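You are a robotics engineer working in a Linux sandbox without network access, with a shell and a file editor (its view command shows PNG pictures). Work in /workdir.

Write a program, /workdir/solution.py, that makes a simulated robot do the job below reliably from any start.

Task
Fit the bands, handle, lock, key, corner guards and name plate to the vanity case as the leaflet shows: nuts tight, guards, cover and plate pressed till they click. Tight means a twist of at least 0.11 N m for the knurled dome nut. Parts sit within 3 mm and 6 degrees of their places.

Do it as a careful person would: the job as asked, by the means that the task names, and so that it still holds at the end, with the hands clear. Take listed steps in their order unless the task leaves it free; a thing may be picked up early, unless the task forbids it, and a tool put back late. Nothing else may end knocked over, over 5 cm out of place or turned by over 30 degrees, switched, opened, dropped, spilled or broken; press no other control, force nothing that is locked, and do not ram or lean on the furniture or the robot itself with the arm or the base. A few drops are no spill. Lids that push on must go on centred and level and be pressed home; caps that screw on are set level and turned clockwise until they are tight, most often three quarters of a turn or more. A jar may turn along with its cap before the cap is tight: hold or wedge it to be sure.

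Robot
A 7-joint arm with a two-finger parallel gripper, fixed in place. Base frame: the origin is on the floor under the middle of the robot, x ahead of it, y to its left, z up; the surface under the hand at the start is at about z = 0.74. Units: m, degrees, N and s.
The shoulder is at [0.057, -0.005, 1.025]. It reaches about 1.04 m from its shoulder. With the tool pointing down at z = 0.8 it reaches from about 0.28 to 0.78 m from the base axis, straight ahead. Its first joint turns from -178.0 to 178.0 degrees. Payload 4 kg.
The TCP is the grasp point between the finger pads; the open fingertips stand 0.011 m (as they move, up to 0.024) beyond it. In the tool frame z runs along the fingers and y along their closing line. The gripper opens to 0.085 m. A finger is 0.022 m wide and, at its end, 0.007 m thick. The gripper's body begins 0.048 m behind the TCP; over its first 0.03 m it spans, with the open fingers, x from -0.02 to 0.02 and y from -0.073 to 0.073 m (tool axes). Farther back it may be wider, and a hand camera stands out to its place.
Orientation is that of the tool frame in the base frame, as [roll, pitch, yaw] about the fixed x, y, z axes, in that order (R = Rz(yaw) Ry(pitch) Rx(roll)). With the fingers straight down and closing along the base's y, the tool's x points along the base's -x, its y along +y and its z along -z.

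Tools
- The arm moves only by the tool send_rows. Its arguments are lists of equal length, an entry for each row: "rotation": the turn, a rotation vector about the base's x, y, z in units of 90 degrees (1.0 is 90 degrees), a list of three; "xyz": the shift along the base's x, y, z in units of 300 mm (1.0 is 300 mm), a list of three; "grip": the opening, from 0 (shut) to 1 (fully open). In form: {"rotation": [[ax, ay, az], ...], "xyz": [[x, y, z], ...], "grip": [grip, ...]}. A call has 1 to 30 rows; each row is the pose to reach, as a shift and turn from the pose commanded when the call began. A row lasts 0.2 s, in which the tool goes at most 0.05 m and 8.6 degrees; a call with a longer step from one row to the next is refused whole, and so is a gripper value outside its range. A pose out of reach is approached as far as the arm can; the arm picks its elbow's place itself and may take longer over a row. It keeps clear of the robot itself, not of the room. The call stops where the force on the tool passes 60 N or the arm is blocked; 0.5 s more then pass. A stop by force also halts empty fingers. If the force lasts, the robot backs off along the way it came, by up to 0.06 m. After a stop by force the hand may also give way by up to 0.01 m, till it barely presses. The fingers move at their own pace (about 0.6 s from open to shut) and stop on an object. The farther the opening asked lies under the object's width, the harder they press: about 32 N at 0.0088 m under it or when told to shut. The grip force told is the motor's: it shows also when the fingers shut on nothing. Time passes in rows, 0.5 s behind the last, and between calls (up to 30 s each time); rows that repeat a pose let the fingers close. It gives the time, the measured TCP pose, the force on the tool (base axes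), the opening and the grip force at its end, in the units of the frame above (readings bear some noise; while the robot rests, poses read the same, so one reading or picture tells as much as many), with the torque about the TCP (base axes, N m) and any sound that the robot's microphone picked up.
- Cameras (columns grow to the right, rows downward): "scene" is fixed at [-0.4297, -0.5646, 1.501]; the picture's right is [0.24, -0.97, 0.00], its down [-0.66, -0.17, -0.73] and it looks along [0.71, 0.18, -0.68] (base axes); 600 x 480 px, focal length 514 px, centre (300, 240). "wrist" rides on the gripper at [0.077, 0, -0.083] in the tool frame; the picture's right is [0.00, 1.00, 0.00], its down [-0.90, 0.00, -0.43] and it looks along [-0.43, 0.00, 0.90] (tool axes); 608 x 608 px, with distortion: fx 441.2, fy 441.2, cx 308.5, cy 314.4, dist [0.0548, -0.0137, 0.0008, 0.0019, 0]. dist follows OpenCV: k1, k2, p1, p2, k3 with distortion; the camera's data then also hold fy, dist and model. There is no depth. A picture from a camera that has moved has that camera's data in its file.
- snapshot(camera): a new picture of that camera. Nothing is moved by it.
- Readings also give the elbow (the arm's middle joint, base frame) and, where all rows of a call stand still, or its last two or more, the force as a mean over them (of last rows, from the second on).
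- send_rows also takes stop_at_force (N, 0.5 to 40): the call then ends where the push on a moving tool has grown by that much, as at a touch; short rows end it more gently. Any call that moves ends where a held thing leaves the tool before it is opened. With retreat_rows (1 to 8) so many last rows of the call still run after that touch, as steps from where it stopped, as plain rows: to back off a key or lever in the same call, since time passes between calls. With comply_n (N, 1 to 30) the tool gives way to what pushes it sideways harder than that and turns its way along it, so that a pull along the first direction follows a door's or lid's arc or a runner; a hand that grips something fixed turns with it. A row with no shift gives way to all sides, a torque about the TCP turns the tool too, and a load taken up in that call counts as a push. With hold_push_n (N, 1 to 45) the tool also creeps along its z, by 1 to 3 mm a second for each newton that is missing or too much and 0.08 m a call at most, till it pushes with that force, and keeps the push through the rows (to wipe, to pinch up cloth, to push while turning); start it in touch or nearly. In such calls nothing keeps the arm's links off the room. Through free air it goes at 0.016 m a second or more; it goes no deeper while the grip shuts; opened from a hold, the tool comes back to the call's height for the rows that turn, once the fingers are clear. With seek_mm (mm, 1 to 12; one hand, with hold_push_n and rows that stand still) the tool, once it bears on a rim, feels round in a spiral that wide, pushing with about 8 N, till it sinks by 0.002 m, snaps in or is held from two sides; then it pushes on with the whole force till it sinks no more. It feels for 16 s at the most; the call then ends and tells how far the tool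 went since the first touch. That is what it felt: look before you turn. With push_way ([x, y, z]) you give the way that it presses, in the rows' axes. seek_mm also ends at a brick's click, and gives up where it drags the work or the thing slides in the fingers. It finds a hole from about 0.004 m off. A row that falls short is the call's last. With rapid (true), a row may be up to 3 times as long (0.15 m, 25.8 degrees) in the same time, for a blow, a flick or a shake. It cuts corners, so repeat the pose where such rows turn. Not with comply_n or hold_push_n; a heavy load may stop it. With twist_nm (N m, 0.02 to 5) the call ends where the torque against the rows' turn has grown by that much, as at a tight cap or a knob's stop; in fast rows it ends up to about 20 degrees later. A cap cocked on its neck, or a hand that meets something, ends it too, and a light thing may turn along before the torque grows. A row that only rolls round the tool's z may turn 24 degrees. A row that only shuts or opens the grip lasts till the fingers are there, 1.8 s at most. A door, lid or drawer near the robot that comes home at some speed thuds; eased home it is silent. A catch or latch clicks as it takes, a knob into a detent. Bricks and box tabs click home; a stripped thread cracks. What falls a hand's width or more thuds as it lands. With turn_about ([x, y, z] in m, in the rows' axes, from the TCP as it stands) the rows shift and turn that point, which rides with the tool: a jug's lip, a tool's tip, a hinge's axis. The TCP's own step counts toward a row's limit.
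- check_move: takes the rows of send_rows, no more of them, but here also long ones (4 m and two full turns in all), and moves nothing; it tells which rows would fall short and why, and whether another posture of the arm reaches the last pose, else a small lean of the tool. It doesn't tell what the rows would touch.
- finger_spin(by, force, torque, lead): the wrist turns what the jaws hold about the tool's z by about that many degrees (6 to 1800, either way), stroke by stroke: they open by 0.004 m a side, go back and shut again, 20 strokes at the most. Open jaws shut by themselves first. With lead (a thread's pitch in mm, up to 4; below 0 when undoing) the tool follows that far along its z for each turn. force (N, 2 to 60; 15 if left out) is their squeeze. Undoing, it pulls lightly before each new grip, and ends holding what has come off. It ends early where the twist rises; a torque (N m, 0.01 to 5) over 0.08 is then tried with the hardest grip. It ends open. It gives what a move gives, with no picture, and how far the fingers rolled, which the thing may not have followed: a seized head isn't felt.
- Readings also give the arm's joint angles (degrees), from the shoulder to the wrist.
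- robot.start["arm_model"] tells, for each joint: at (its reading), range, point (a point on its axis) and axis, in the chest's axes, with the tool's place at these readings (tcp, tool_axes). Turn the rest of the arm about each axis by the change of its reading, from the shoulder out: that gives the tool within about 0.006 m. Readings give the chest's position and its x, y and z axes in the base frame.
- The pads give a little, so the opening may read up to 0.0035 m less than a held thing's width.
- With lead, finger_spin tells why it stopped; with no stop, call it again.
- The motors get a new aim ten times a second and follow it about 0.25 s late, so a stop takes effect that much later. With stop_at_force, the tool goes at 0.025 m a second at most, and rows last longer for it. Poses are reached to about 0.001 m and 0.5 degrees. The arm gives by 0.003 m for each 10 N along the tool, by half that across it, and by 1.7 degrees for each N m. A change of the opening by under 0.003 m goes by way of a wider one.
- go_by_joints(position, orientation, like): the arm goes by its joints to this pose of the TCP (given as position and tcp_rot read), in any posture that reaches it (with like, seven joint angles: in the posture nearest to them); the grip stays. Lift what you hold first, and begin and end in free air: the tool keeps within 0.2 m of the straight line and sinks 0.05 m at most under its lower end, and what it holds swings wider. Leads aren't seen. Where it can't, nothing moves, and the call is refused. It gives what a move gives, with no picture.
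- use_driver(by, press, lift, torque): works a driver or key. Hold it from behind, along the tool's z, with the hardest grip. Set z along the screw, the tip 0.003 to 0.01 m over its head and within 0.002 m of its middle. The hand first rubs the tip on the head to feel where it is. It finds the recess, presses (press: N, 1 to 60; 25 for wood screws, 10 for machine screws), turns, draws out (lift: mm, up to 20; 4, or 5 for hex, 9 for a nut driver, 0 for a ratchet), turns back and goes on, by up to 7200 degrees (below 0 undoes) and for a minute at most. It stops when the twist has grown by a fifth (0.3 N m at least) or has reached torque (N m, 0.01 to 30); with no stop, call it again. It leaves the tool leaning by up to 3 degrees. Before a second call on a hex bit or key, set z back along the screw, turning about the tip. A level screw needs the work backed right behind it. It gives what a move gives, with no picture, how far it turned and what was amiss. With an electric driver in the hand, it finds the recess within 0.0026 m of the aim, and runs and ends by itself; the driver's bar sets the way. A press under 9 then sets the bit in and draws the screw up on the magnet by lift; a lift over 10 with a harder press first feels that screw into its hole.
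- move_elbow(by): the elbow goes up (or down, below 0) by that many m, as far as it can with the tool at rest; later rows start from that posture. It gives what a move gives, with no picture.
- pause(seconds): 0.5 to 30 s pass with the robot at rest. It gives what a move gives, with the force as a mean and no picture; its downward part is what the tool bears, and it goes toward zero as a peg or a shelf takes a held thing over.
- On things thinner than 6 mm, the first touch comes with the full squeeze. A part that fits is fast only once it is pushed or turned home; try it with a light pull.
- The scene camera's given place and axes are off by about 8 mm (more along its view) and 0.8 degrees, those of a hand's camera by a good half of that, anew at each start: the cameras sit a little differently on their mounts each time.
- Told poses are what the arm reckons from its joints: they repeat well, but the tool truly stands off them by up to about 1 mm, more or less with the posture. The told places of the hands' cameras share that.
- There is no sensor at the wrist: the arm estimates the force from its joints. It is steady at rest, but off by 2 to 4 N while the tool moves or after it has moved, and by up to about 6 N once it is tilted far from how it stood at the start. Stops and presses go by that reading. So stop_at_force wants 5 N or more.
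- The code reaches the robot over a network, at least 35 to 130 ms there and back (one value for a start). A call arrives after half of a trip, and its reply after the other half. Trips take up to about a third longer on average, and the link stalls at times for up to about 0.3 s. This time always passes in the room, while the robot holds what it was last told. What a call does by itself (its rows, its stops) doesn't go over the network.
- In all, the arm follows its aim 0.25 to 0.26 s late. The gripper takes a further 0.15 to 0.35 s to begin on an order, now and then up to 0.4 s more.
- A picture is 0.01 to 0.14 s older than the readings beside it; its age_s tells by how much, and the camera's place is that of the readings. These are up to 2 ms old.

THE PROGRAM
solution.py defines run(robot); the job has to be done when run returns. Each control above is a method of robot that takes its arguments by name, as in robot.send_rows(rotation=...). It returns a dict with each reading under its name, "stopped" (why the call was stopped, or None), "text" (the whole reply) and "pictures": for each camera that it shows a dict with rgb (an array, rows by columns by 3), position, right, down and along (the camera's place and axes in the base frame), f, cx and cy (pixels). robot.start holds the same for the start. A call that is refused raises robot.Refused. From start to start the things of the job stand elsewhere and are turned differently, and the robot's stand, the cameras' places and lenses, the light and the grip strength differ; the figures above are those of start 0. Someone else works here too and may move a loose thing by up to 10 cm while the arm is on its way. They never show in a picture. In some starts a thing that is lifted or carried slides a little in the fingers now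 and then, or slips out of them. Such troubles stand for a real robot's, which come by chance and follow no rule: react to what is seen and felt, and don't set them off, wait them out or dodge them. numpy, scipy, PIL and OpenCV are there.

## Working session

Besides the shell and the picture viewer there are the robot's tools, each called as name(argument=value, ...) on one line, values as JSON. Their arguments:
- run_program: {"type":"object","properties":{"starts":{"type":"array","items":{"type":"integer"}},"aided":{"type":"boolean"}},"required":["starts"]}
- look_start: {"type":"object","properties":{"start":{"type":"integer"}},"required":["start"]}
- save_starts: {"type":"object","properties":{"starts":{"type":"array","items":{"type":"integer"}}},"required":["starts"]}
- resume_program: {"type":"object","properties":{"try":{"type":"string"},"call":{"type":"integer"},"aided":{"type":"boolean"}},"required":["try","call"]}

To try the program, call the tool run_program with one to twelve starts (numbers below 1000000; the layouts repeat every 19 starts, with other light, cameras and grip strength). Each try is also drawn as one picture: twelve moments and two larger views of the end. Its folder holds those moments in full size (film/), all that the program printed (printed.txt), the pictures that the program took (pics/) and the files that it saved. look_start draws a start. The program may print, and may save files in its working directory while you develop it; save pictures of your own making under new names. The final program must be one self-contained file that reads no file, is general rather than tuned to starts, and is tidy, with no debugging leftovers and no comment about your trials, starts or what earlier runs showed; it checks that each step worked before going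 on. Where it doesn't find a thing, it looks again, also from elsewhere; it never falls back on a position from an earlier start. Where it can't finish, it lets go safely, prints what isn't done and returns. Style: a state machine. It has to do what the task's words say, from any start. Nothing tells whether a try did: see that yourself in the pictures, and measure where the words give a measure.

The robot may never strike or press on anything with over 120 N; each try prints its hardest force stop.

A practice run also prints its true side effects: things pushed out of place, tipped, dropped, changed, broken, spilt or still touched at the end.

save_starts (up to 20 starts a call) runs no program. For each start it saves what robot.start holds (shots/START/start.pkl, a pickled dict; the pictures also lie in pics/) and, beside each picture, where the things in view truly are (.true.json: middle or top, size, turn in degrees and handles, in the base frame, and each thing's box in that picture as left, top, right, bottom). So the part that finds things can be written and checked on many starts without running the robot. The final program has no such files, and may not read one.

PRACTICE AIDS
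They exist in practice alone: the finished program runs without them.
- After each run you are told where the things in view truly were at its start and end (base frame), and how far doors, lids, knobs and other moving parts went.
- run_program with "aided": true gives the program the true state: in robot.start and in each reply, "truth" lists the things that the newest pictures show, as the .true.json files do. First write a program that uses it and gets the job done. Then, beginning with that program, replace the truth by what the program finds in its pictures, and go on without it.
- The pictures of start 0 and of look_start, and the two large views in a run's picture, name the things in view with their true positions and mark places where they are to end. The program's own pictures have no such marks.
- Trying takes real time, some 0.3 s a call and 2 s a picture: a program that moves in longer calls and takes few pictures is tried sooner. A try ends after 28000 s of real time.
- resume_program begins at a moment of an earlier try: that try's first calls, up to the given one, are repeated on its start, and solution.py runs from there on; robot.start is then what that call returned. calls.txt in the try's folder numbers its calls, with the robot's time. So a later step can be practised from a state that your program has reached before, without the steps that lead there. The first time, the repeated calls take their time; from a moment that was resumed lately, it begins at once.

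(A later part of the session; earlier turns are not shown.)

```bash
cd /workdir && cat src/h_job.py
```

```text
# ---------------------------------------------------------------- the job

class State(Enum):
    SURVEY = auto()         # find the case and the leaflet from high up
    CALIBRATE = auto()      # work out how the hand's camera sits, and find the parts
    CHOOSE = auto()         # choose the part for the leaflet's next step
    SEARCH = auto()         # look for a part whose place is not known
    INSPECT = auto()        # measure how the part lies
    PLAN = auto()           # choose a grasp and a seat
    DRAG = auto()           # pull a part that cannot be taken into the open
    PICK = auto()
    SET_ASIDE = auto()      # put the part down where it can be taken in a better way
    ALIGN = auto()          # bring the part over its seat by sight
    INSERT = auto()         # lower it by touch
    PRESS = auto()
    SCREW = auto()
    VERIFY = auto()
    REVIEW = auto()         # look the finished case over
    CENTRE = auto()
    RECOVER = auto()
    FINISH = auto()
    END = auto()


TABLE_GUESS = 0.74
SURVEY_HEIGHT = 0.48
SURVEY_STOPS = [(0.43, a) for a in (54, 18, -18, -54)] + [(0.70, a) for a in (-60, -36, -12, 12, 36, 60)]
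CALIBRATION_STOPS = ((0.27, -140, 25), (0.25, -70, 8), (0.25, 0, 30), (0.22, 0, 0), (0.25, 70, 8), (0.27, 140, 25))
PATIENCE = 10               # setbacks in one step after which the job is given up
TOLERANCE = 3 * MM, 6.0


class Job:
    """A state machine: each state is a method that gives the next state or raises Setback."""

    def __init__(self, robot):
        self.arm = Arm(robot)
        self.todo = list(LEAFLET_STEPS)
        self.table = None
        self.cast = np.zeros(2)
        self.views = []         # the latest pictures of what is being worked on
        self.part = None
        self.grasp = None
        self.step = None        # the leaflet's step that the part is on its way to, if it is not to be set aside
        self.held = None        # the pose of the part in the tool's frame
        self.astray = None      # where a part that has gone missing was last known to be
        self.setbacks = self.reviews = 0
        self.attempts = 0       # at fitting the part as it is held now

    def run(self):
        state = State.SURVEY
        state = getattr(self, "first", state)  #DBG
        while state is not State.END:
            dbg("==", state.name, self.todo and self.todo[0][0].name); keep(self, state.name)  #DBG
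            try:
                state = getattr(self, state.name.lower())()
            except (Setback, self.arm.robot.Refused) as setback:
                dbg("SETBACK", state.name, self.todo and self.todo[0][0].name, setback)  #DBG
                self.setbacks += 1
                if state is State.FINISH:
                    state = State.END
                elif self.setbacks < PATIENCE:
                    state = State.RECOVER
                else:
                    print(f"Giving up: {setback}.")
                    state = State.FINISH
        if self.todo:
            print("Not done:", ", ".join(kind.name for kind, _ in self.todo))

    # ------------------------------------------------------------ looking

    def look(self):
        view = self.arm.look()
        view.balance(self.cast)
        return view

    def look_at(self, points, distance, count=2, without=None):
        """Pictures of the points from so many sides."""
        arm, views = self.arm, []
        for _ in range(count):
            T = viewpoint(points, distance, self.table.room(without), arm, [view.eye for view in views])
            arm.travel(T, self.table.room())
            if self.held is None and arm.asked < WIDE_OPEN:
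                arm.grip(WIDE_OPEN)
            views.append(self.look())
        return views

    def sweep(self, middle):
        """Pictures from high up of the table to both sides of a heading."""
        self.arm.line(moved(self.arm.aim, UP * max(TABLE_GUESS + 0.37 - self.arm.aim[2, 3], 0)))
        views = []
        for radius, bearing in SURVEY_STOPS:
            eye = shift(*SHOULDER[:2], TABLE_GUESS + SURVEY_HEIGHT) @ turn("z", middle + bearing) @ shift(radius)
            T = eye @ turn("z", -90) @ turn("x", 180) @ inv(CAMERA_MOUNT)
            if joints_for(T) is not None:
                self.arm.jump(T)
                views.append(self.look())
        return views

    def see_case(self, views, part=None):
        """Follow the case, which may have slid a little; tell if it shows about where it was."""
        table = self.table
        things = [thing for thing in table.mounted() + table.loose if thing.middle[2] > table.case.pose[2, 3] - 0.01]
        things += [part] if part else []
        if self.held is not None:
            things.append(Thing(self.part.shape, views[-1].tool @ self.held))
        views = [view.screened([planes for thing in things for planes in thing.planes]) for view in views]
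        guess = table.standing(table.case.pose)
        found = fit(CASE, views, guess, leeway(0.7, 0.25, 0.05, 0.2))
        if found.score < 0.7 and found.length > 300:
            guesses = [guess @ turn("z", a) for a in (0, -1, 1, -2, 2, -4, 4)]
            slid = home_in(CASE, views, guesses, 0.02, leeway(3, 0.25, 0.05, 1))
            found = slid if slid.score > found.score + 0.05 and slid.length > 300 else found
        dbg("case", found, inv(table.case.pose) @ found.pose)  #DBG
        seen = found.length > 100 and found.score > (0.5 if found.length > 300 else 0.7)
        if seen:
            table.case.pose = found.pose
        return seen

    def check_case(self):
        """Step back to see the whole case, and find it anew if it has been moved."""
        table = self.table
        for distance in (0.27, 0.42, 0.27):
            views = self.look_at(apply(table.case.pose, CASE.corners), distance, 1)
            if distance > 0.4:
                found = find_case(views, table.level)
                dbg("CASE ANEW", found)  #DBG
                if found.score > 0.25:
                    table.case.pose = table.standing(found.pose)
            elif self.see_case(views):
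                return
        raise Setback("the case is not to be seen")

    def see_held(self, view):
        """Measure how the part sits in the fingers, where it may have slid or swung."""
        part, pinch = self.part, self.grasp.pinch
        if not self.arm.holds(pinch.width):
            raise Setback(f"the {part.kind.name} is not in the fingers")
        guess = view.tool @ self.held
        middle = apply(guess, part.shape.middle)
        view = view.among_fingers(screens([self.table.case, *self.table.mounted()], view.eye, middle, part.shape.radius))
        if pinch.width < 3:
            return self.see_edge_on(view)
        axes = view.tool @ shift(*(self.held @ pinch.axes)[:3, 3])
        play = 0.3 if pinch.flat else 2

        def fit_from(T, along, deep, swing):
            return fit(part.shape, [view], T, np.r_[along * MM, 0.5 * MM, deep * MM, np.radians([play, swing, play])], axes=axes)

        slides = [axes @ shift(x * MM, 0, z * MM) @ turn("y", a) @ inv(axes) @ guess
                  for x, z, a in itertools.product(range(-9, 10, 3), range(-6, 7, 3), (-24, -14, -6, 0, 6, 14, 24))]
        slides.sort(key=lambda T: -nearness(part.shape, view, T))
        fits = [(fit_from(guess, 1, 0.05, 0.2), 0.11 * pinch.flat), (fit_from(guess, 2, 0.4, 3 if part.kind.symmetry else 0.3), 0.07)]
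        slid = [fit_from(T, 3, 1.5, 6) for T in slides[:7]]
        fits += [(f, 0.0 if between_pads(part.shape, inv(view.tool) @ f.pose, pinch.width) else -0.3) for f in slid]
        evidence = [agreement(part.shape, [view], f.pose, 2.5, (0.3, 1))[0] + likelier for f, likelier in fits]
        found, _ = fits[np.argmax(evidence)]
        dbg("held", found, inv(axes) @ found.pose @ inv(guess) @ axes, "alt", *evidence[:2], max(evidence[2:]))  #DBG
        if np.argmax(evidence) > 1: dbg("SLID", part.kind.name)  #DBG
        shot(view, [(part.shape, found.pose)], "held")  #DBG
        if found.score < 0.3:
            raise Setback(f"the {part.kind.name} does not sit in the fingers as it should")
        self.hold(inv(view.tool) @ found.pose)

    def see_edge_on(self, view):
        """The key shows only its edge between the pads, which tells no more than how far its tip has moved."""
        def evidence(x):
            share, length = agreement(self.part.shape, [view], view.tool @ shift(x * MM) @ self.held, 1.5)
            return (share - 0.33) * length + (x == 0) * (6 if self.attempts else 22)

        x = max(np.arange(-9, 9.1, 0.5), key=evidence)
        dbg("held edge on", float(x), "SLID" * bool(x))  #DBG
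        self.hold(shift(x * MM) @ self.held)

    def see_holders(self, view):
        """How far the parts that this one goes into sit off their seats, as a move in the case's frame."""
        table, places, offsets = self.table, [], []
        for holder, thing in zip(table.fitted, table.mounted()):
            if holder.kind is HOLDERS.get(self.part.kind):
                others = [table.case, Thing(self.part.shape, view.tool @ self.held), *table.mounted(holder)]
                seen = view.screened(screens(others, view.eye, thing.middle, thing.shape.radius))
                found = fit(thing.shape, [seen], table.case.pose @ holder.place, leeway(0.5, 0.03, 0.05, 1), (4, 3, 2))
                dbg("holder", found, inv(table.case.pose @ holder.place) @ found.pose, inv(holder.place) @ holder.pose)  #DBG
                at = inv(table.case.pose) @ found.pose if found.score > 0.5 else holder.pose
                places.append(holder.place[:2, 3])
                offsets.append(np.clip((at - holder.place)[:2, 3], -0.8 * MM, 0.8 * MM))
        if not places:
            return np.eye(4)
        span = places[-1] - places[0]
        return shift(*np.mean(offsets, axis=0)) @ turn("z", heading(span + offsets[-1] - offsets[0]) - heading(span))

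    def see_fitted(self, part, views):
        """The fit of a part near its seat."""
        table = self.table
        place = table.case.pose @ part.place
        others = [table.case, *table.loose, *table.mounted(part)]
        middle = apply(place, part.shape.middle)
        views = [view.screened(screens(others, view.eye, middle, part.shape.radius)) for view in views]
        if part.kind is KEY:
            fits = [fit(part.shape, views, place @ leaning, leeway(0.7, 0.4, 0.2, 0.3)) for leaning in KEY_LEANINGS]
        else:
            fits = [fit(part.shape, views, place @ shift(x * MM), leeway(2, 0.4, 0.4, 2)) for x in (0, -3, 3)]
        found = max(fits, key=lambda f: f.score + 0.03 * (f is fits[0]))
        dbg("fitted", part.kind.name, found, inv(place) @ found.pose)  #DBG
        shot(views[0], [(part.shape, found.pose), (CASE, table.case.pose)], "verify")  #DBG
        return found

    # ------------------------------------------------------------ states that find things

    def survey(self):
        scene = View(self.arm.robot.snapshot(camera="scene")["pictures"]["scene"])
        rough, = spot_oblong([scene], "red", TABLE_GUESS + CASE_SIZE[2] * MM, *CASE_SIZE[:2])
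        self.views = self.sweep(heading((rough.pose if rough.score > 0.3 else self.arm.pose)[:3, 3] - SHOULDER))
        self.cast = self.cast + colour_cast(self.views)
        for view in self.views:
            view.balance(self.cast)
        case = find_case(self.views, TABLE_GUESS)
        dbg("case", case)  #DBG
        if case.score < 0.2:
            raise Setback("the case is not to be seen")
        self.table = Table(case.pose)
        self.table.fixtures += find_leaflet(self.views, self.table.level)
        return State.CALIBRATE

    def calibrate(self):
        """Find how the hand's camera sits from pictures of the case, and then all things in the pictures so far."""
        case, room = self.table.case.pose, self.table.room()
        views, fits = [], []
        for distance, facing, tilt in CALIBRATION_STOPS:
            facing += heading(case[:3, 3] - SHOULDER)
            poses = [aimed(case[:3, 3], case[:3, 3] + d * (turn("z", facing) @ turn("y", a))[:3, 2], facing)
                     for d in (distance, distance + 0.05) for a in (tilt, tilt - 12, tilt + 12)]
            free = [T for T in poses if joints_for(T) is not None and room.clearance(T, WIDE_OPEN) > 45]
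            if free:
                self.arm.travel(free[0], room)
                views.append(self.look())
                guesses = [moved(case, z * UP) @ turn("z", a + b) for z in (0, -0.008, 0.008) for a in (0, 180) for b in (0, -2, 2)]
                fits.append(home_in(CASE, views[-1:], guesses, 0.025, leeway(10, 10, 2, 2)))
                dbg("calibration", fits[-1])  #DBG
        good = [(view, found.pose) for view, found in zip(views, fits) if found.score > 0.7]
        if len(good) < 4:
            raise Setback("the case is not where it was")
        self.arm.camera_error, case = hand_eye(*zip(*good))
        dbg("hand eye", self.arm.camera_error, case)  #DBG
        self.views += views
        for view in self.views:
            view.camera = view.tool @ CAMERA_MOUNT @ self.arm.camera_error
        self.table = table = Table(case)
        table.fixtures += find_leaflet(self.views, table.level)
        table.trays = find_trays(self.views, table.level)
        table.bare = floor_map(self.views, "table", table.level) > 0
        table.look_on_trays(self.views)
        table.take_stock(self.views)
        dbg("stock", len(table.fixtures), len(table.trays), len(table.loose), *table.loose)  #DBG
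        return State.CHOOSE

    def choose(self):
        if not self.todo:
            return State.REVIEW
        parts = [part for part in self.table.loose if part.kind is self.todo[0][0]]
        if not parts or self.astray is not None:
            return State.SEARCH
        on_case = self.table.case.pose[2, 3] - 0.02
        self.part = max(parts, key=lambda part: part.score - 0.2 * len(part.failed) + 9 * (part.middle[2] > on_case))
        return State.INSPECT

    def search(self):
        """Look for a part: round its last place, over the whole table, and closely at all that is like it."""
        table, kind = self.table, self.todo[0][0]
        known = list(table.loose)

        def turns_up(place=None, distance=0.0):
            if place is not None:
                place = np.r_[place[:2], table.ground(place) + 0.01]
                with contextlib.suppress(Setback):
                    views = self.look_at(place + ring(distance / 4.5, 0, sides=8), distance, 3)
                    table.seek(kind, views, place, [T for T, _ in self.seats(kind)[::24 if kind is NUT else 1]])
            self.part = next((part for part in table.loose if part.kind is kind and part not in known), None)
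            return self.part is not None

        def elsewhere():
            views = self.sweep(heading(table.case.pose[:3, 3] - SHOULDER) + wrap(11 * self.setbacks + 11, 36))
            table.take_stock(views)
            dbg("stock", *table.loose)  #DBG
            return turns_up() or any(turns_up(place, 0.22 + 0.8 * kind.shape.radius)
< truncated lines 286-342 >
...orners)

    def let_go(self):
        arm = self.arm
        self.part.pose = arm.pose @ self.held
        arm.grip(self.grasp.pinch.width + LET_GO)
        self.hold(None)
        self.table.loose.append(self.part)
        arm.line(arm.aim @ shift(z=-0.035), step=0.012)

    def drag(self):
        arm, part, table = self.arm, self.part, self.table
        part.score, part.shifts = part.score - 0.3, part.shifts + 1
        T, by = best_drag(part, table.room(part), table.shifts_for(part))
        arm.grip(0)
        arm.travel(T @ shift(z=-0.035), table.room())
        if arm.feel(T @ shift(z=0.012), 5, 0.004):
            arm.follow([moved(arm.aim, -1.5 * MM * UP)], tied=True)
        arm.feel(moved(arm.aim, by), 14, 0.005)
        dbg("DRAGGED", by, arm.pose[:3, 3] - T[:3, 3])  #DBG
        part.pose = moved(part.pose, (arm.pose - T)[:3, 3] * (1, 1, 0))
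        arm.line(arm.aim @ shift(z=-0.035), step=0.012)
        return State.INSPECT

    def pick(self):
        arm, part, grasp, table = self.arm, self.part, self.grasp, self.table
        width = grasp.pinch.width
        part.failed.append(grasp.tool)
        arm.grip(grasp.opening)
        arm.travel(part.pose @ grasp.tool @ shift(z=-0.035), table.room())
        view = self.look()
        found = table.refine(part, [view, *self.views], part.pose)
        share, length = agreement(part.shape, table.unblocked([view], part.middle, part.shape.radius, part), found.pose, 2)
        dbg("before grasp", found, (share, length))  #DBG
        if length > 40 and share < 0.4:
            raise Setback(f"the {part.kind.name} has been moved")
        part.pose = found.pose
        take = part.pose @ grasp.tool
        arm.line(take @ shift(z=-0.018))
        if arm.feel(take, 8, 0.004) and gap(arm.pose, take)[0] > (2 + grasp.pinch.under) * MM:
            raise Setback("the fingers have met something")
        if grasp.pinch.under and table.room(part).clearance(take, width) < 1.6:
            arm.grip(width + 2.5)
            arm.feel(moved(arm.aim, -3 * MM * UP), 5)
        dbg("at grasp", inv(take) @ arm.pose)  #DBG
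        overlap = (apply(part.pose, part.shape.corners)[:, 2].max() - apply(take, corners_of(hand_boxes(width)))[:, 2].min()) / MM
        squeeze = np.clip(4 * overlap - 6, 4, 10)
        squeeze = getattr(self, "squeeze", lambda s: s)(squeeze)  #DBG
        arm.grip(width - squeeze)
        dbg("SQUEEZE", part.kind.name, float(width), overlap, lean(-take[:3, 2]), float(squeeze), arm.opening)  #DBG
        if not arm.holds(width):
            raise Setback(f"the fingers have missed the {part.kind.name}")
        table.loose.remove(part)
        self.hold(shift(z=(inv(arm.pose) @ take)[2, 3]) @ inv(grasp.tool))
        self.attempts = 0
        if arm.feel(moved(arm.aim, 0.03 * UP), 8, 0.005):
            if self.step is None or gap(part.pose, table.case.pose @ part.place)[0] > 6 * MM:
                self.let_go()
                raise Setback(f"the {part.kind.name} is stuck")
            arm.line(take)
            if part.kind is NUT:
                return State.SCREW
            self.let_go()
            return State.VERIFY
        if not arm.holds(width):
            raise Setback(f"the {part.kind.name} is not in the fingers")
        part.failed.pop()
        return State.ALIGN if self.step else State.SET_ASIDE

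    def set_aside(self):
        arm, goal = self.arm, self.grasp.goal
        arm.travel(moved(goal @ inv(self.held), 0.035 * UP), self.table.room())
        if not self.attempts:
            self.see_held(self.look())
        arm.line(moved(goal @ inv(self.held), (0.03 if self.attempts else 0.012) * UP))
        arm.feel(moved(goal @ inv(self.held), -0.014 * UP), 5)
        self.part.shifts, self.part.turned_by = self.part.shifts + 1, self.grasp
        self.let_go()
        kind, T = self.part.kind, self.part.pose
        self.part.pose = kind.tipped(T, kind.toppled(T[2:3, :3])[0][0])
        return State.INSPECT

    def over_seat(self, height):
        """The tool's pose with the part so high (mm) over its seat; a guard comes in from outside its corner."""
        aside = np.clip(height / 12, 0, 1.7) * MM if self.part.kind is GUARD else 0
        return self.grasp.goal @ shift(aside, aside, height * MM) @ inv(self.held)

    def height(self):
        """How high (mm) the held part is over its seat."""
        return (inv(self.grasp.goal) @ self.arm.pose @ self.held)[2, 3] / MM

    def leeway_up(self):
        """How high (mm) over its seat the part may come to a stop and yet be in."""
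        kind = self.part.kind
        return NUT_TRAVEL + 3.3 if kind is NUT else 1.5 if kind.fastening else max(1.5, kind.entry / 3)

    def align(self):
        arm, part, grasp, table = self.arm, self.part, self.grasp, self.table
        grasp.goal, checked = table.case.pose @ part.place, False
        for height in part.kind.entry + np.array([45, 6, 6, 6, 6]):
            if gap(arm.aim, self.over_seat(height))[0] > 0.015:
                arm.travel(self.over_seat(part.kind.entry + 45), table.room())
            if height < part.kind.entry + 10 and arm.feel(self.over_seat(height), 8, 0.005):
                raise Setback(f"something is in the way of the {part.kind.name}")
            view = self.look()
            self.see_held(view)
            if not self.see_case([view]) and not checked:
                self.check_case()
                checked = True
            grasp.goal = table.case.pose @ self.see_holders(view) @ part.place
            if best_place(inv(self.held), [(grasp.goal, 0.0)], table.room(), grasp.pinch.width, {0: 6},
                          self.leeway_up() + 1, 0.0)[1] is None:
                self.attempts += 1
                raise Setback(f"the {part.kind.name} cannot be fitted as it is held")
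            distance, angle = gap(self.over_seat(height), arm.aim)
            if height < part.kind.entry + 10 and distance < 2.5 * MM and angle < 3:
                return State.INSERT
        raise Setback(f"the {part.kind.name} does not keep still")

    def insert(self):
        arm, kind = self.arm, self.part.kind
        seated = self.leeway_up()
        arm.clicks = 0
        arm.line(self.over_seat(kind.entry + 3))
        arm.feel(self.over_seat(-4), 6)
        dbg("lowered", kind.name, inv(self.grasp.goal) @ arm.pose @ self.held, arm.clicks, arm.stopped[:20])  #DBG
        if not arm.clicks and self.height() > seated:
            arm.push(8, seek_mm=2 + min(self.setbacks, 2) + (kind is KEY))
            dbg("SOUGHT", kind.name, inv(self.grasp.goal) @ arm.pose @ self.held, arm.clicks, arm.stopped)  #DBG
        if not arm.clicks and kind is not NUT:
            self.see_held(self.look())
            dbg("seated", inv(self.grasp.goal) @ arm.pose @ self.held)  #DBG
            askew = kind.misfit(arm.pose @ self.held, self.grasp.goal)[1] > TOLERANCE[1]
            if askew or not -2.6 < self.height() < seated + 0.8:
                raise Setback(f"the {kind.name} does not go in")
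        if kind.fastening:
            return State.SCREW if kind.fastening == "screw" else State.PRESS
        if kind is HANDLE:
            arm.feel(self.over_seat(self.height() + 0.7), 8, 0.001)
        self.let_go()
        return State.VERIFY

    def press(self):
        """Press the part till it clicks: first as it is held, then with the fingertips on top of it."""
        arm = self.arm
        for force in (10, 18):
            if not arm.clicks:
                arm.push(force)
                dbg("PUSHED", force, self.height(), arm.clicks)  #DBG
        holding = arm.pose
        self.let_go()
        if not arm.clicks:
            above = arm.aim
            arm.grip(self.grasp.pinch.width - 14)
            arm.feel(holding, 6, 0.004)
            for force in (15, 25, 35):
                if not arm.clicks:
                    arm.push(force)
                    dbg("PRESSED", force, inv(holding) @ arm.pose, arm.clicks)  #DBG
            arm.line(above, step=0.012)
        if not arm.clicks:
            raise Setback(f"the {self.part.kind.name} has not clicked")
        return State.VERIFY

    def screw(self):
        """Run the nut down and tighten it, and feel from its height whether it has come home.

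        The fingers alone slip on the nut before it is safely tight, so for the last strokes their tips
        press the bridge down; the stack then springs back against the nut.
        """
        arm, part = self.arm, self.part
        opening = NUT_WIDTH + LET_GO
        place = self.table.case.pose @ part.place
        start = pose((place @ self.grasp.tool)[:3, :3], apply(place, (fingertip(NUT_WIDTH) + 2.5) * MM * UP))
        arm.push(4, STROKE)
        arm.grip(opening)
        self.hold(None)
        part.pose = place
        self.table.loose.append(part)
        rest = NUT_TRAVEL
        while True:
            for height in np.arange(rest, -THREAD_PITCH / 2, -THREAD_PITCH * 3 * STROKE / 360):
                arm.line(moved(start, max(height, 0) * MM * UP))
                arm.ratchet(3, STROKE, opening)
            for _ in range(2):
                arm.line(moved(start, -2 * MM * UP))
                arm.grip(0)
                bridge = arm.push(8, STROKE - 4)[2, 3]
                arm.grip(opening)
                arm.line(moved(start, 0.5 * MM * UP) @ turn("z", STROKE - 4))
            arm.line(start)
            arm.ratchet(2, STROKE, opening)
            arm.line(moved(start, 0.02 * UP))
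            arm.grip(0)
            arm.feel(moved(start, 0.008 * UP), 5)
            before, rest = rest, (arm.push(5)[2, 3] - bridge) / MM - NUT_HEIGHT
            dbg("nut rest", rest, (bridge - start[2, 3]) / MM)  #DBG
            arm.line(moved(start, 0.035 * UP), step=0.012)
            arm.grip(opening)
            if -1 < rest < 0.1 or abs(rest) < 1 and before - rest < 0.25:
                return State.VERIFY
            if rest < -1 or before - rest < 0.25:
                part.pose = moved(place, rest * MM * UP)
                raise Setback("the nut has not taken the thread")

    def verify(self):
        part, table = self.part, self.table
        table.loose.remove(part)
        try:
            for count in (2, 3) if part.kind is KEY else (0, 2):
                corners = apply(part.pose, part.shape.corners)
                views = self.look_at(corners, 0.18 + 0.6 * part.shape.radius, count) or [self.look()]
                self.see_case(views, part)
                found = self.see_fitted(part, views)
                distance, angle = part.kind.misfit(found.pose, table.case.pose @ part.place)
                if found.score > 0.5 and distance < TOLERANCE[0] - 0.5 * MM and angle < TOLERANCE[1] - 1:
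                    break
            else:
                raise Setback(f"the {part.kind.name} does not sit in its place")
        except Setback:
            table.loose.append(part)
            raise
        part.pose = inv(table.case.pose) @ found.pose
        table.fitted.append(part)
        self.todo = [step for step in self.todo if step is not self.step]
        self.setbacks = 0
        return State.CHOOSE

    def review(self):
        """See that all parts are still in their places; the handle and the key are free to have moved."""
        table = self.table
        views = self.look_at(apply(table.case.pose, CASE.corners), 0.27, 3)
        self.see_case(views)
        self.reviews += 1
        for part in table.fitted:
            found = self.see_fitted(part, views)
            off = inv(table.case.pose @ part.place) @ found.pose
            if part.kind is HANDLE and abs(off[0, 3]) > 1.5 * MM and found.score > 0.5 and self.reviews < 3:
                self.part, part.pose = part, inv(table.case.pose) @ found.pose
                return State.CENTRE
            if part.kind is KEY and self.reviews < 3 and (found.score < 0.4 or gap(off, np.eye(4))[1] > TOLERANCE[1] - 1):
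                self.part, part.pose, self.step = part, found.pose, (KEY, part.place)
                table.fitted.remove(part)
                table.loose.append(part)
                self.todo.append(self.step)
                return State.VERIFY
        return State.FINISH

    def centre(self):
        """Slide the handle back to the middle of its saddles."""
        arm, part, table = self.arm, self.part, self.table
        at, goal = table.case.pose @ part.pose, table.case.pose @ part.place
        grasp = self.grasp = best_grasp(part.kind, [(at, 0.0)], [(goal, 0.0)], table.room(part))
        if grasp.goal is None:
            raise Setback("there is no way to take the handle")
        arm.grip(grasp.opening)
        arm.travel(at @ grasp.tool @ shift(z=-0.035), table.room())
        if not arm.feel(at @ grasp.tool, 8, 0.004):
            arm.grip(grasp.pinch.width - 10)
            arm.feel(moved(arm.aim, -(inv(goal) @ at)[0, 3] * goal[:3, 0]), 6, 0.001)
            arm.grip(grasp.opening)
        arm.line(arm.aim @ shift(z=-0.035), step=0.012)
        return State.REVIEW

    # ------------------------------------------------------------ states for when something has gone wrong

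    def recover(self):
        """Back away, and go on with the part that is still in the hand or else with empty fingers."""
        arm, table = self.arm, self.table
        if table is None or table.bare is None:
            return State.SURVEY
        arm.rest()
        if self.held is not None and arm.opening < arm.asked + 0.9:
            self.astray = apply(arm.pose @ self.held, self.part.shape.middle)
            self.hold(None)
        if self.held is None:
            if table.room().clearance(arm.pose, arm.opening) < 15:
                arm.grip(max(arm.opening + 4, self.grasp and self.grasp.opening or 0))
                arm.line(arm.aim @ shift(z=-0.04), step=0.012)
            return State.CHOOSE
        if table.room().clearance(arm.pose, arm.opening, arm.load) < 15:
            arm.feel(moved(arm.aim, 0.04 * UP), 10, 0.005)
        self.attempts += 1
        if self.step and self.attempts < 3:
            return State.ALIGN
        tumble = Tumble(self.part.kind, self.part.pose)
        spots = [(place, cost + 3 * (np.linalg.norm(place - self.grasp.goal[:3, 3]) < 0.05))
                 for place, cost in table.free_spots(self.part)]
        self.grasp.goal = tumble.goal(inv(self.held), arm.opening, spots, self.seats(self.part.kind), table.room())
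        self.step = None
        return State.FINISH if self.grasp.goal is None else State.SET_ASIDE

    def finish(self):
        """Put down what is still in the hand, and take the hand clear of everything."""
        arm = self.arm
        if self.held is not None:
            arm.feel(moved(arm.aim, (self.table.level - arm.aim[2, 3]) * UP), 5, 0.005)
            self.let_go()
        arm.line(moved(arm.aim, np.clip(TABLE_GUESS + 0.25 - arm.aim[2, 3], 0, 0.15) * UP))
        return State.END


def run(robot):
    Job(robot).run()
```

```bash
cd /workdir && sed -n 282,345p src/h_job.py; cat dev/x_chaos.py; grep -n "def between_pads" -A14 src/*.py
```

```text
            views = self.sweep(heading(table.case.pose[:3, 3] - SHOULDER) + wrap(11 * self.setbacks + 11, 36))
            table.take_stock(views)
            dbg("stock", *table.loose)  #DBG
            return turns_up() or any(turns_up(place, 0.22 + 0.8 * kind.shape.radius)
                                     for place, _ in table.likely_places(kind, views)[:3 + self.setbacks])

        if not (turns_up(self.astray, 0.24 + 0.08 * (self.setbacks % 2) + kind.shape.radius / 2) or elsewhere()):
            raise Setback(f"a {kind.name} is not to be seen")
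        self.part.fallen = True
        return State.INSPECT

    def inspect(self):
        part, table = self.part, self.table
        corners = apply(part.pose, part.shape.corners)
        self.views = self.look_at(corners, 0.165 + 0.8 * part.shape.radius, 2 + part.fallen, part)
        found = Fit(part.pose) if part.fallen else table.match(part.kind, self.views, part.middle, 0.01, part, part.pose)
        if found.score < 0.65 - part.kind.faintness:
            found = table.ransack(part.kind, self.views, part.middle, 0.025, [part.pose, found.pose], part)
        dbg("match", part.kind.name, found)  #DBG
        if found.score < RECOGNISED - np.clip(part.score - RECOGNISED, 0, 0.1):
            table.loose.remove(part)
            table.mirages.append(part)
            self.astray = part.middle if self.astray is None else self.astray
            raise Setback(f"the {part.kind.name} is not where it was")
        part.pose = found.pose
        part.pose, part.score, self.astray = table.refine(part, self.views, found.pose).pose, found.score, None
        return State.PLAN

    def seats(self, kind):
        """The poses, with costs, at which a kind of part is still to be fitted."""
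        return [(T, 0.0) for other, place in self.todo if other is kind for T in kind.twins(self.table.case.pose @ place)]

    def plan(self):
        part, table = self.part, self.table
        case, room = table.case.pose, table.room(part)
        if part.turned_by and lean(part.pose[:3, 2]) > max(lean(part.turned_by.start[:3, 2]) - 20, 60):
            part.failed.append(part.turned_by.tool)
        part.turned_by = None
        grasp = direct = best_grasp(part.kind, [(part.pose, 0.0)], self.seats(part.kind), room, part.failed)
        if direct.cost > (4 + 3 * part.shifts) * (4 if part.kind is KEY else 1) and part.shifts < PATIENCE:
            grasp = interim_grasp(part.kind, part.pose, table.free_spots(part), self.seats(part.kind), room, part.failed) or direct
            if grasp.goal is None:
                return State.DRAG
        if grasp.goal is None:
            raise Setback(f"there is no way to take the {part.kind.name}")
        self.grasp, self.step = grasp, None
        if grasp is direct:
            self.step = min((step for step in self.todo if step[0] is part.kind),
                            key=lambda step: gap(case @ step[1], grasp.goal)[0])
            part.place = inv(case) @ grasp.goal
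            if part.kind is NUT:
                start = inv(case) @ stroke_start(case @ self.step[1], room) @ inv(grasp.tool)
                part.place = pose(start[:3, :3], part.place[:3, 3])
        dbg("grasp", part.kind.name, float(grasp.pinch.width), grasp.tool, float(grasp.opening), grasp.cost, direct.cost, self.step and self.step[1], grasp.goal)  #DBG
        return State.PICK

    # ------------------------------------------------------------ states that handle a part

    def hold(self, held):
        self.held = held
        self.arm.load = None if held is None else apply(held, self.part.shape.corners)

    def let_go(self):
        arm = self.arm
# practice only: drops parts on purpose to exercise the recovery
import os
PATIENCE = 6
_CH = {"due": False, "left": {}, "rng": None, "home": {}}
_MODES = {
 "K": ([15, 18], {BARREL: 2, KEY: 4}),
 "L": ([15, 16, 17, 18], {BARREL: 1, PLATE: 3, COVER: 2, KEY: 1}),
 "B": ([4, 6, 9, 11], {BAND: 2, SADDLE: 2, BRIDGE: 2, NUT: 2}),
 "H": ([4, 5, 6, 7, 8], {BAND: 2, HANDLE: 2}),
 "G": ([0, 1, 2, 3], {GUARD: 5}),
}
_ORDER = "@ORDER@"
_pick0, _insert0, _finish0, _plan0, _verify0, _init0 = Job.pick, Job.insert, Job.finish, Job.plan, Job.verify, Job.__init__
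def _init1(self, robot):
    for k in range(99):
        try: os.mkdir("/tmp/chaos_@STAMP@_%d" % k); break
        except FileExistsError: pass
        except OSError: k = int(abs(robot.start["pictures"]["wrist"]["f"]) * 1e4); break
    _CH["rng"] = np.random.default_rng(@STAMP@ + k); mode = _ORDER[k % len(_ORDER)]
    idx, left = _MODES[mode]; _CH["left"] = dict(left); print("mode", mode, k)
    steps = [LEAFLET_STEPS[i] for i in idx]
    LEAFLET_STEPS[:] = steps + [s for i, s in enumerate(LEAFLET_STEPS) if i not in idx]
    _init0(self, robot); self.todo = steps
def _drop(self):
    arm, rng, kind = self.arm, _CH["rng"], self.part.kind
    A, B, room = _CH["home"][kind], self.over_seat(60), self.table.room()
    for _ in range(200):
        share = rng.uniform(0, 0.9) ** 1.5
        T = between(pose(arm.aim[:3, :3], A[:3, 3]), B, share); T[:2, 3] += rng.normal(0, 0.015, 2); T[2, 3] = rng.uniform(0.82, 0.96)
        if joints_for(T) is not None and room.clearance(T, 60, arm.load) > 30: break
    else: T = arm.aim
    arm.travel(T, room); _CH["left"][kind] -= 1; _CH["due"] = False
    way = unit((B - A)[:3, 3] * (1, 1, 0)) * rng.uniform(0, 0.006); wide = min(arm.opening + 14, 85)
    at = apply(arm.pose @ self.held, kind.shape.middle); self.hold(None)
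    arm.follow([moved(arm.aim, way * k) for k in range(1, 5)], [wide] * 4); arm.rest()
    dbg("DROP", kind.name, arm.pose); self.setbacks = 0; self.astray = at
    raise Setback("chaos")
def _pick1(self):
    kind = self.part.kind
    if kind not in _CH["home"]: _CH["home"][kind] = self.part.pose; _CH["due"] = _CH["left"].get(kind, 0) > 0
    nxt = _pick0(self)
    if nxt is State.ALIGN and _CH["due"]: _drop(self)
    return nxt
def _insert1(self):
    dbg("READY", self.part.kind.name)
    if self.part.kind.fastening and _CH["left"].get(self.part.kind, 0): _drop(self)
    return _insert0(self)
def _verify1(self):
    nxt = _verify0(self); part = self.part; dbg("DONE", part.kind.name)
    if _CH["left"].get(part.kind, 0) and not part.kind.fastening:
        self.table.fitted.remove(part); part.pose = self.table.case.pose @ part.pose; part.fallen, part.shifts, part.failed = False, 5, []
        self.table.loose.append(part); self.todo.insert(0, self.step); _CH["due"] = True
    return nxt
def _screw1(self):
    self.let_go(); self.todo = []
    return State.FINISH
def _finish1(self):
    _finish0(self)
    if not self.todo: return State.END
    kind = self.todo[0][0]; dbg("GAVE UP", kind.name)
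    self.todo = [s for s in self.todo if s[0] is not kind and kind in (PLATE, COVER, GUARD)]
    self.setbacks = 0; self.astray = None
    return State.CHOOSE if self.todo else State.END
Job.__init__, Job.pick, Job.insert, Job.finish, Job.screw, Job.verify = _init1, _pick1, _insert1, _finish1, _screw1, _verify1
Job.review = lambda self: State.FINISH
src/f_plan.py:92:def between_pads(shape, held, width):
src/f_plan.py-93-    """Whether a part at this pose in the tool's frame would be in touch with the pads."""
src/f_plan.py-94-    x, y, z = apply(held, shape.point).T / MM
src/f_plan.py-95-    return np.any((np.abs(x) < PAD_HALF_WIDTH + 0.5) & (np.abs(y) > width / 2 - 2) & (z < fingertip(width) + 0.5))
src/f_plan.py-96-
src/f_plan.py-97-
src/f_plan.py-98-def best_place(tool, places, room, width, spares=GIVING, hover=0.0, rise=0.07):
src/f_plan.py-99-    """Of the places for a part (poses with costs), the best for a hand that has it so, up to hover (mm) over it.
src/f_plan.py-100-
src/f_plan.py-101-    Gives the cost, the pose and the opening of the fingers.
src/f_plan.py-102-    """
src/f_plan.py-103-    def room_at(T, opening):
src/f_plan.py-104-        gaps = []
src/f_plan.py-105-        for back in (0, 0.012, 0.03):
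src/f_plan.py-106-            gaps.append(room.clearance(T @ shift(z=-back), opening) if min(gaps, default=1) > 0.3 else 0)
```

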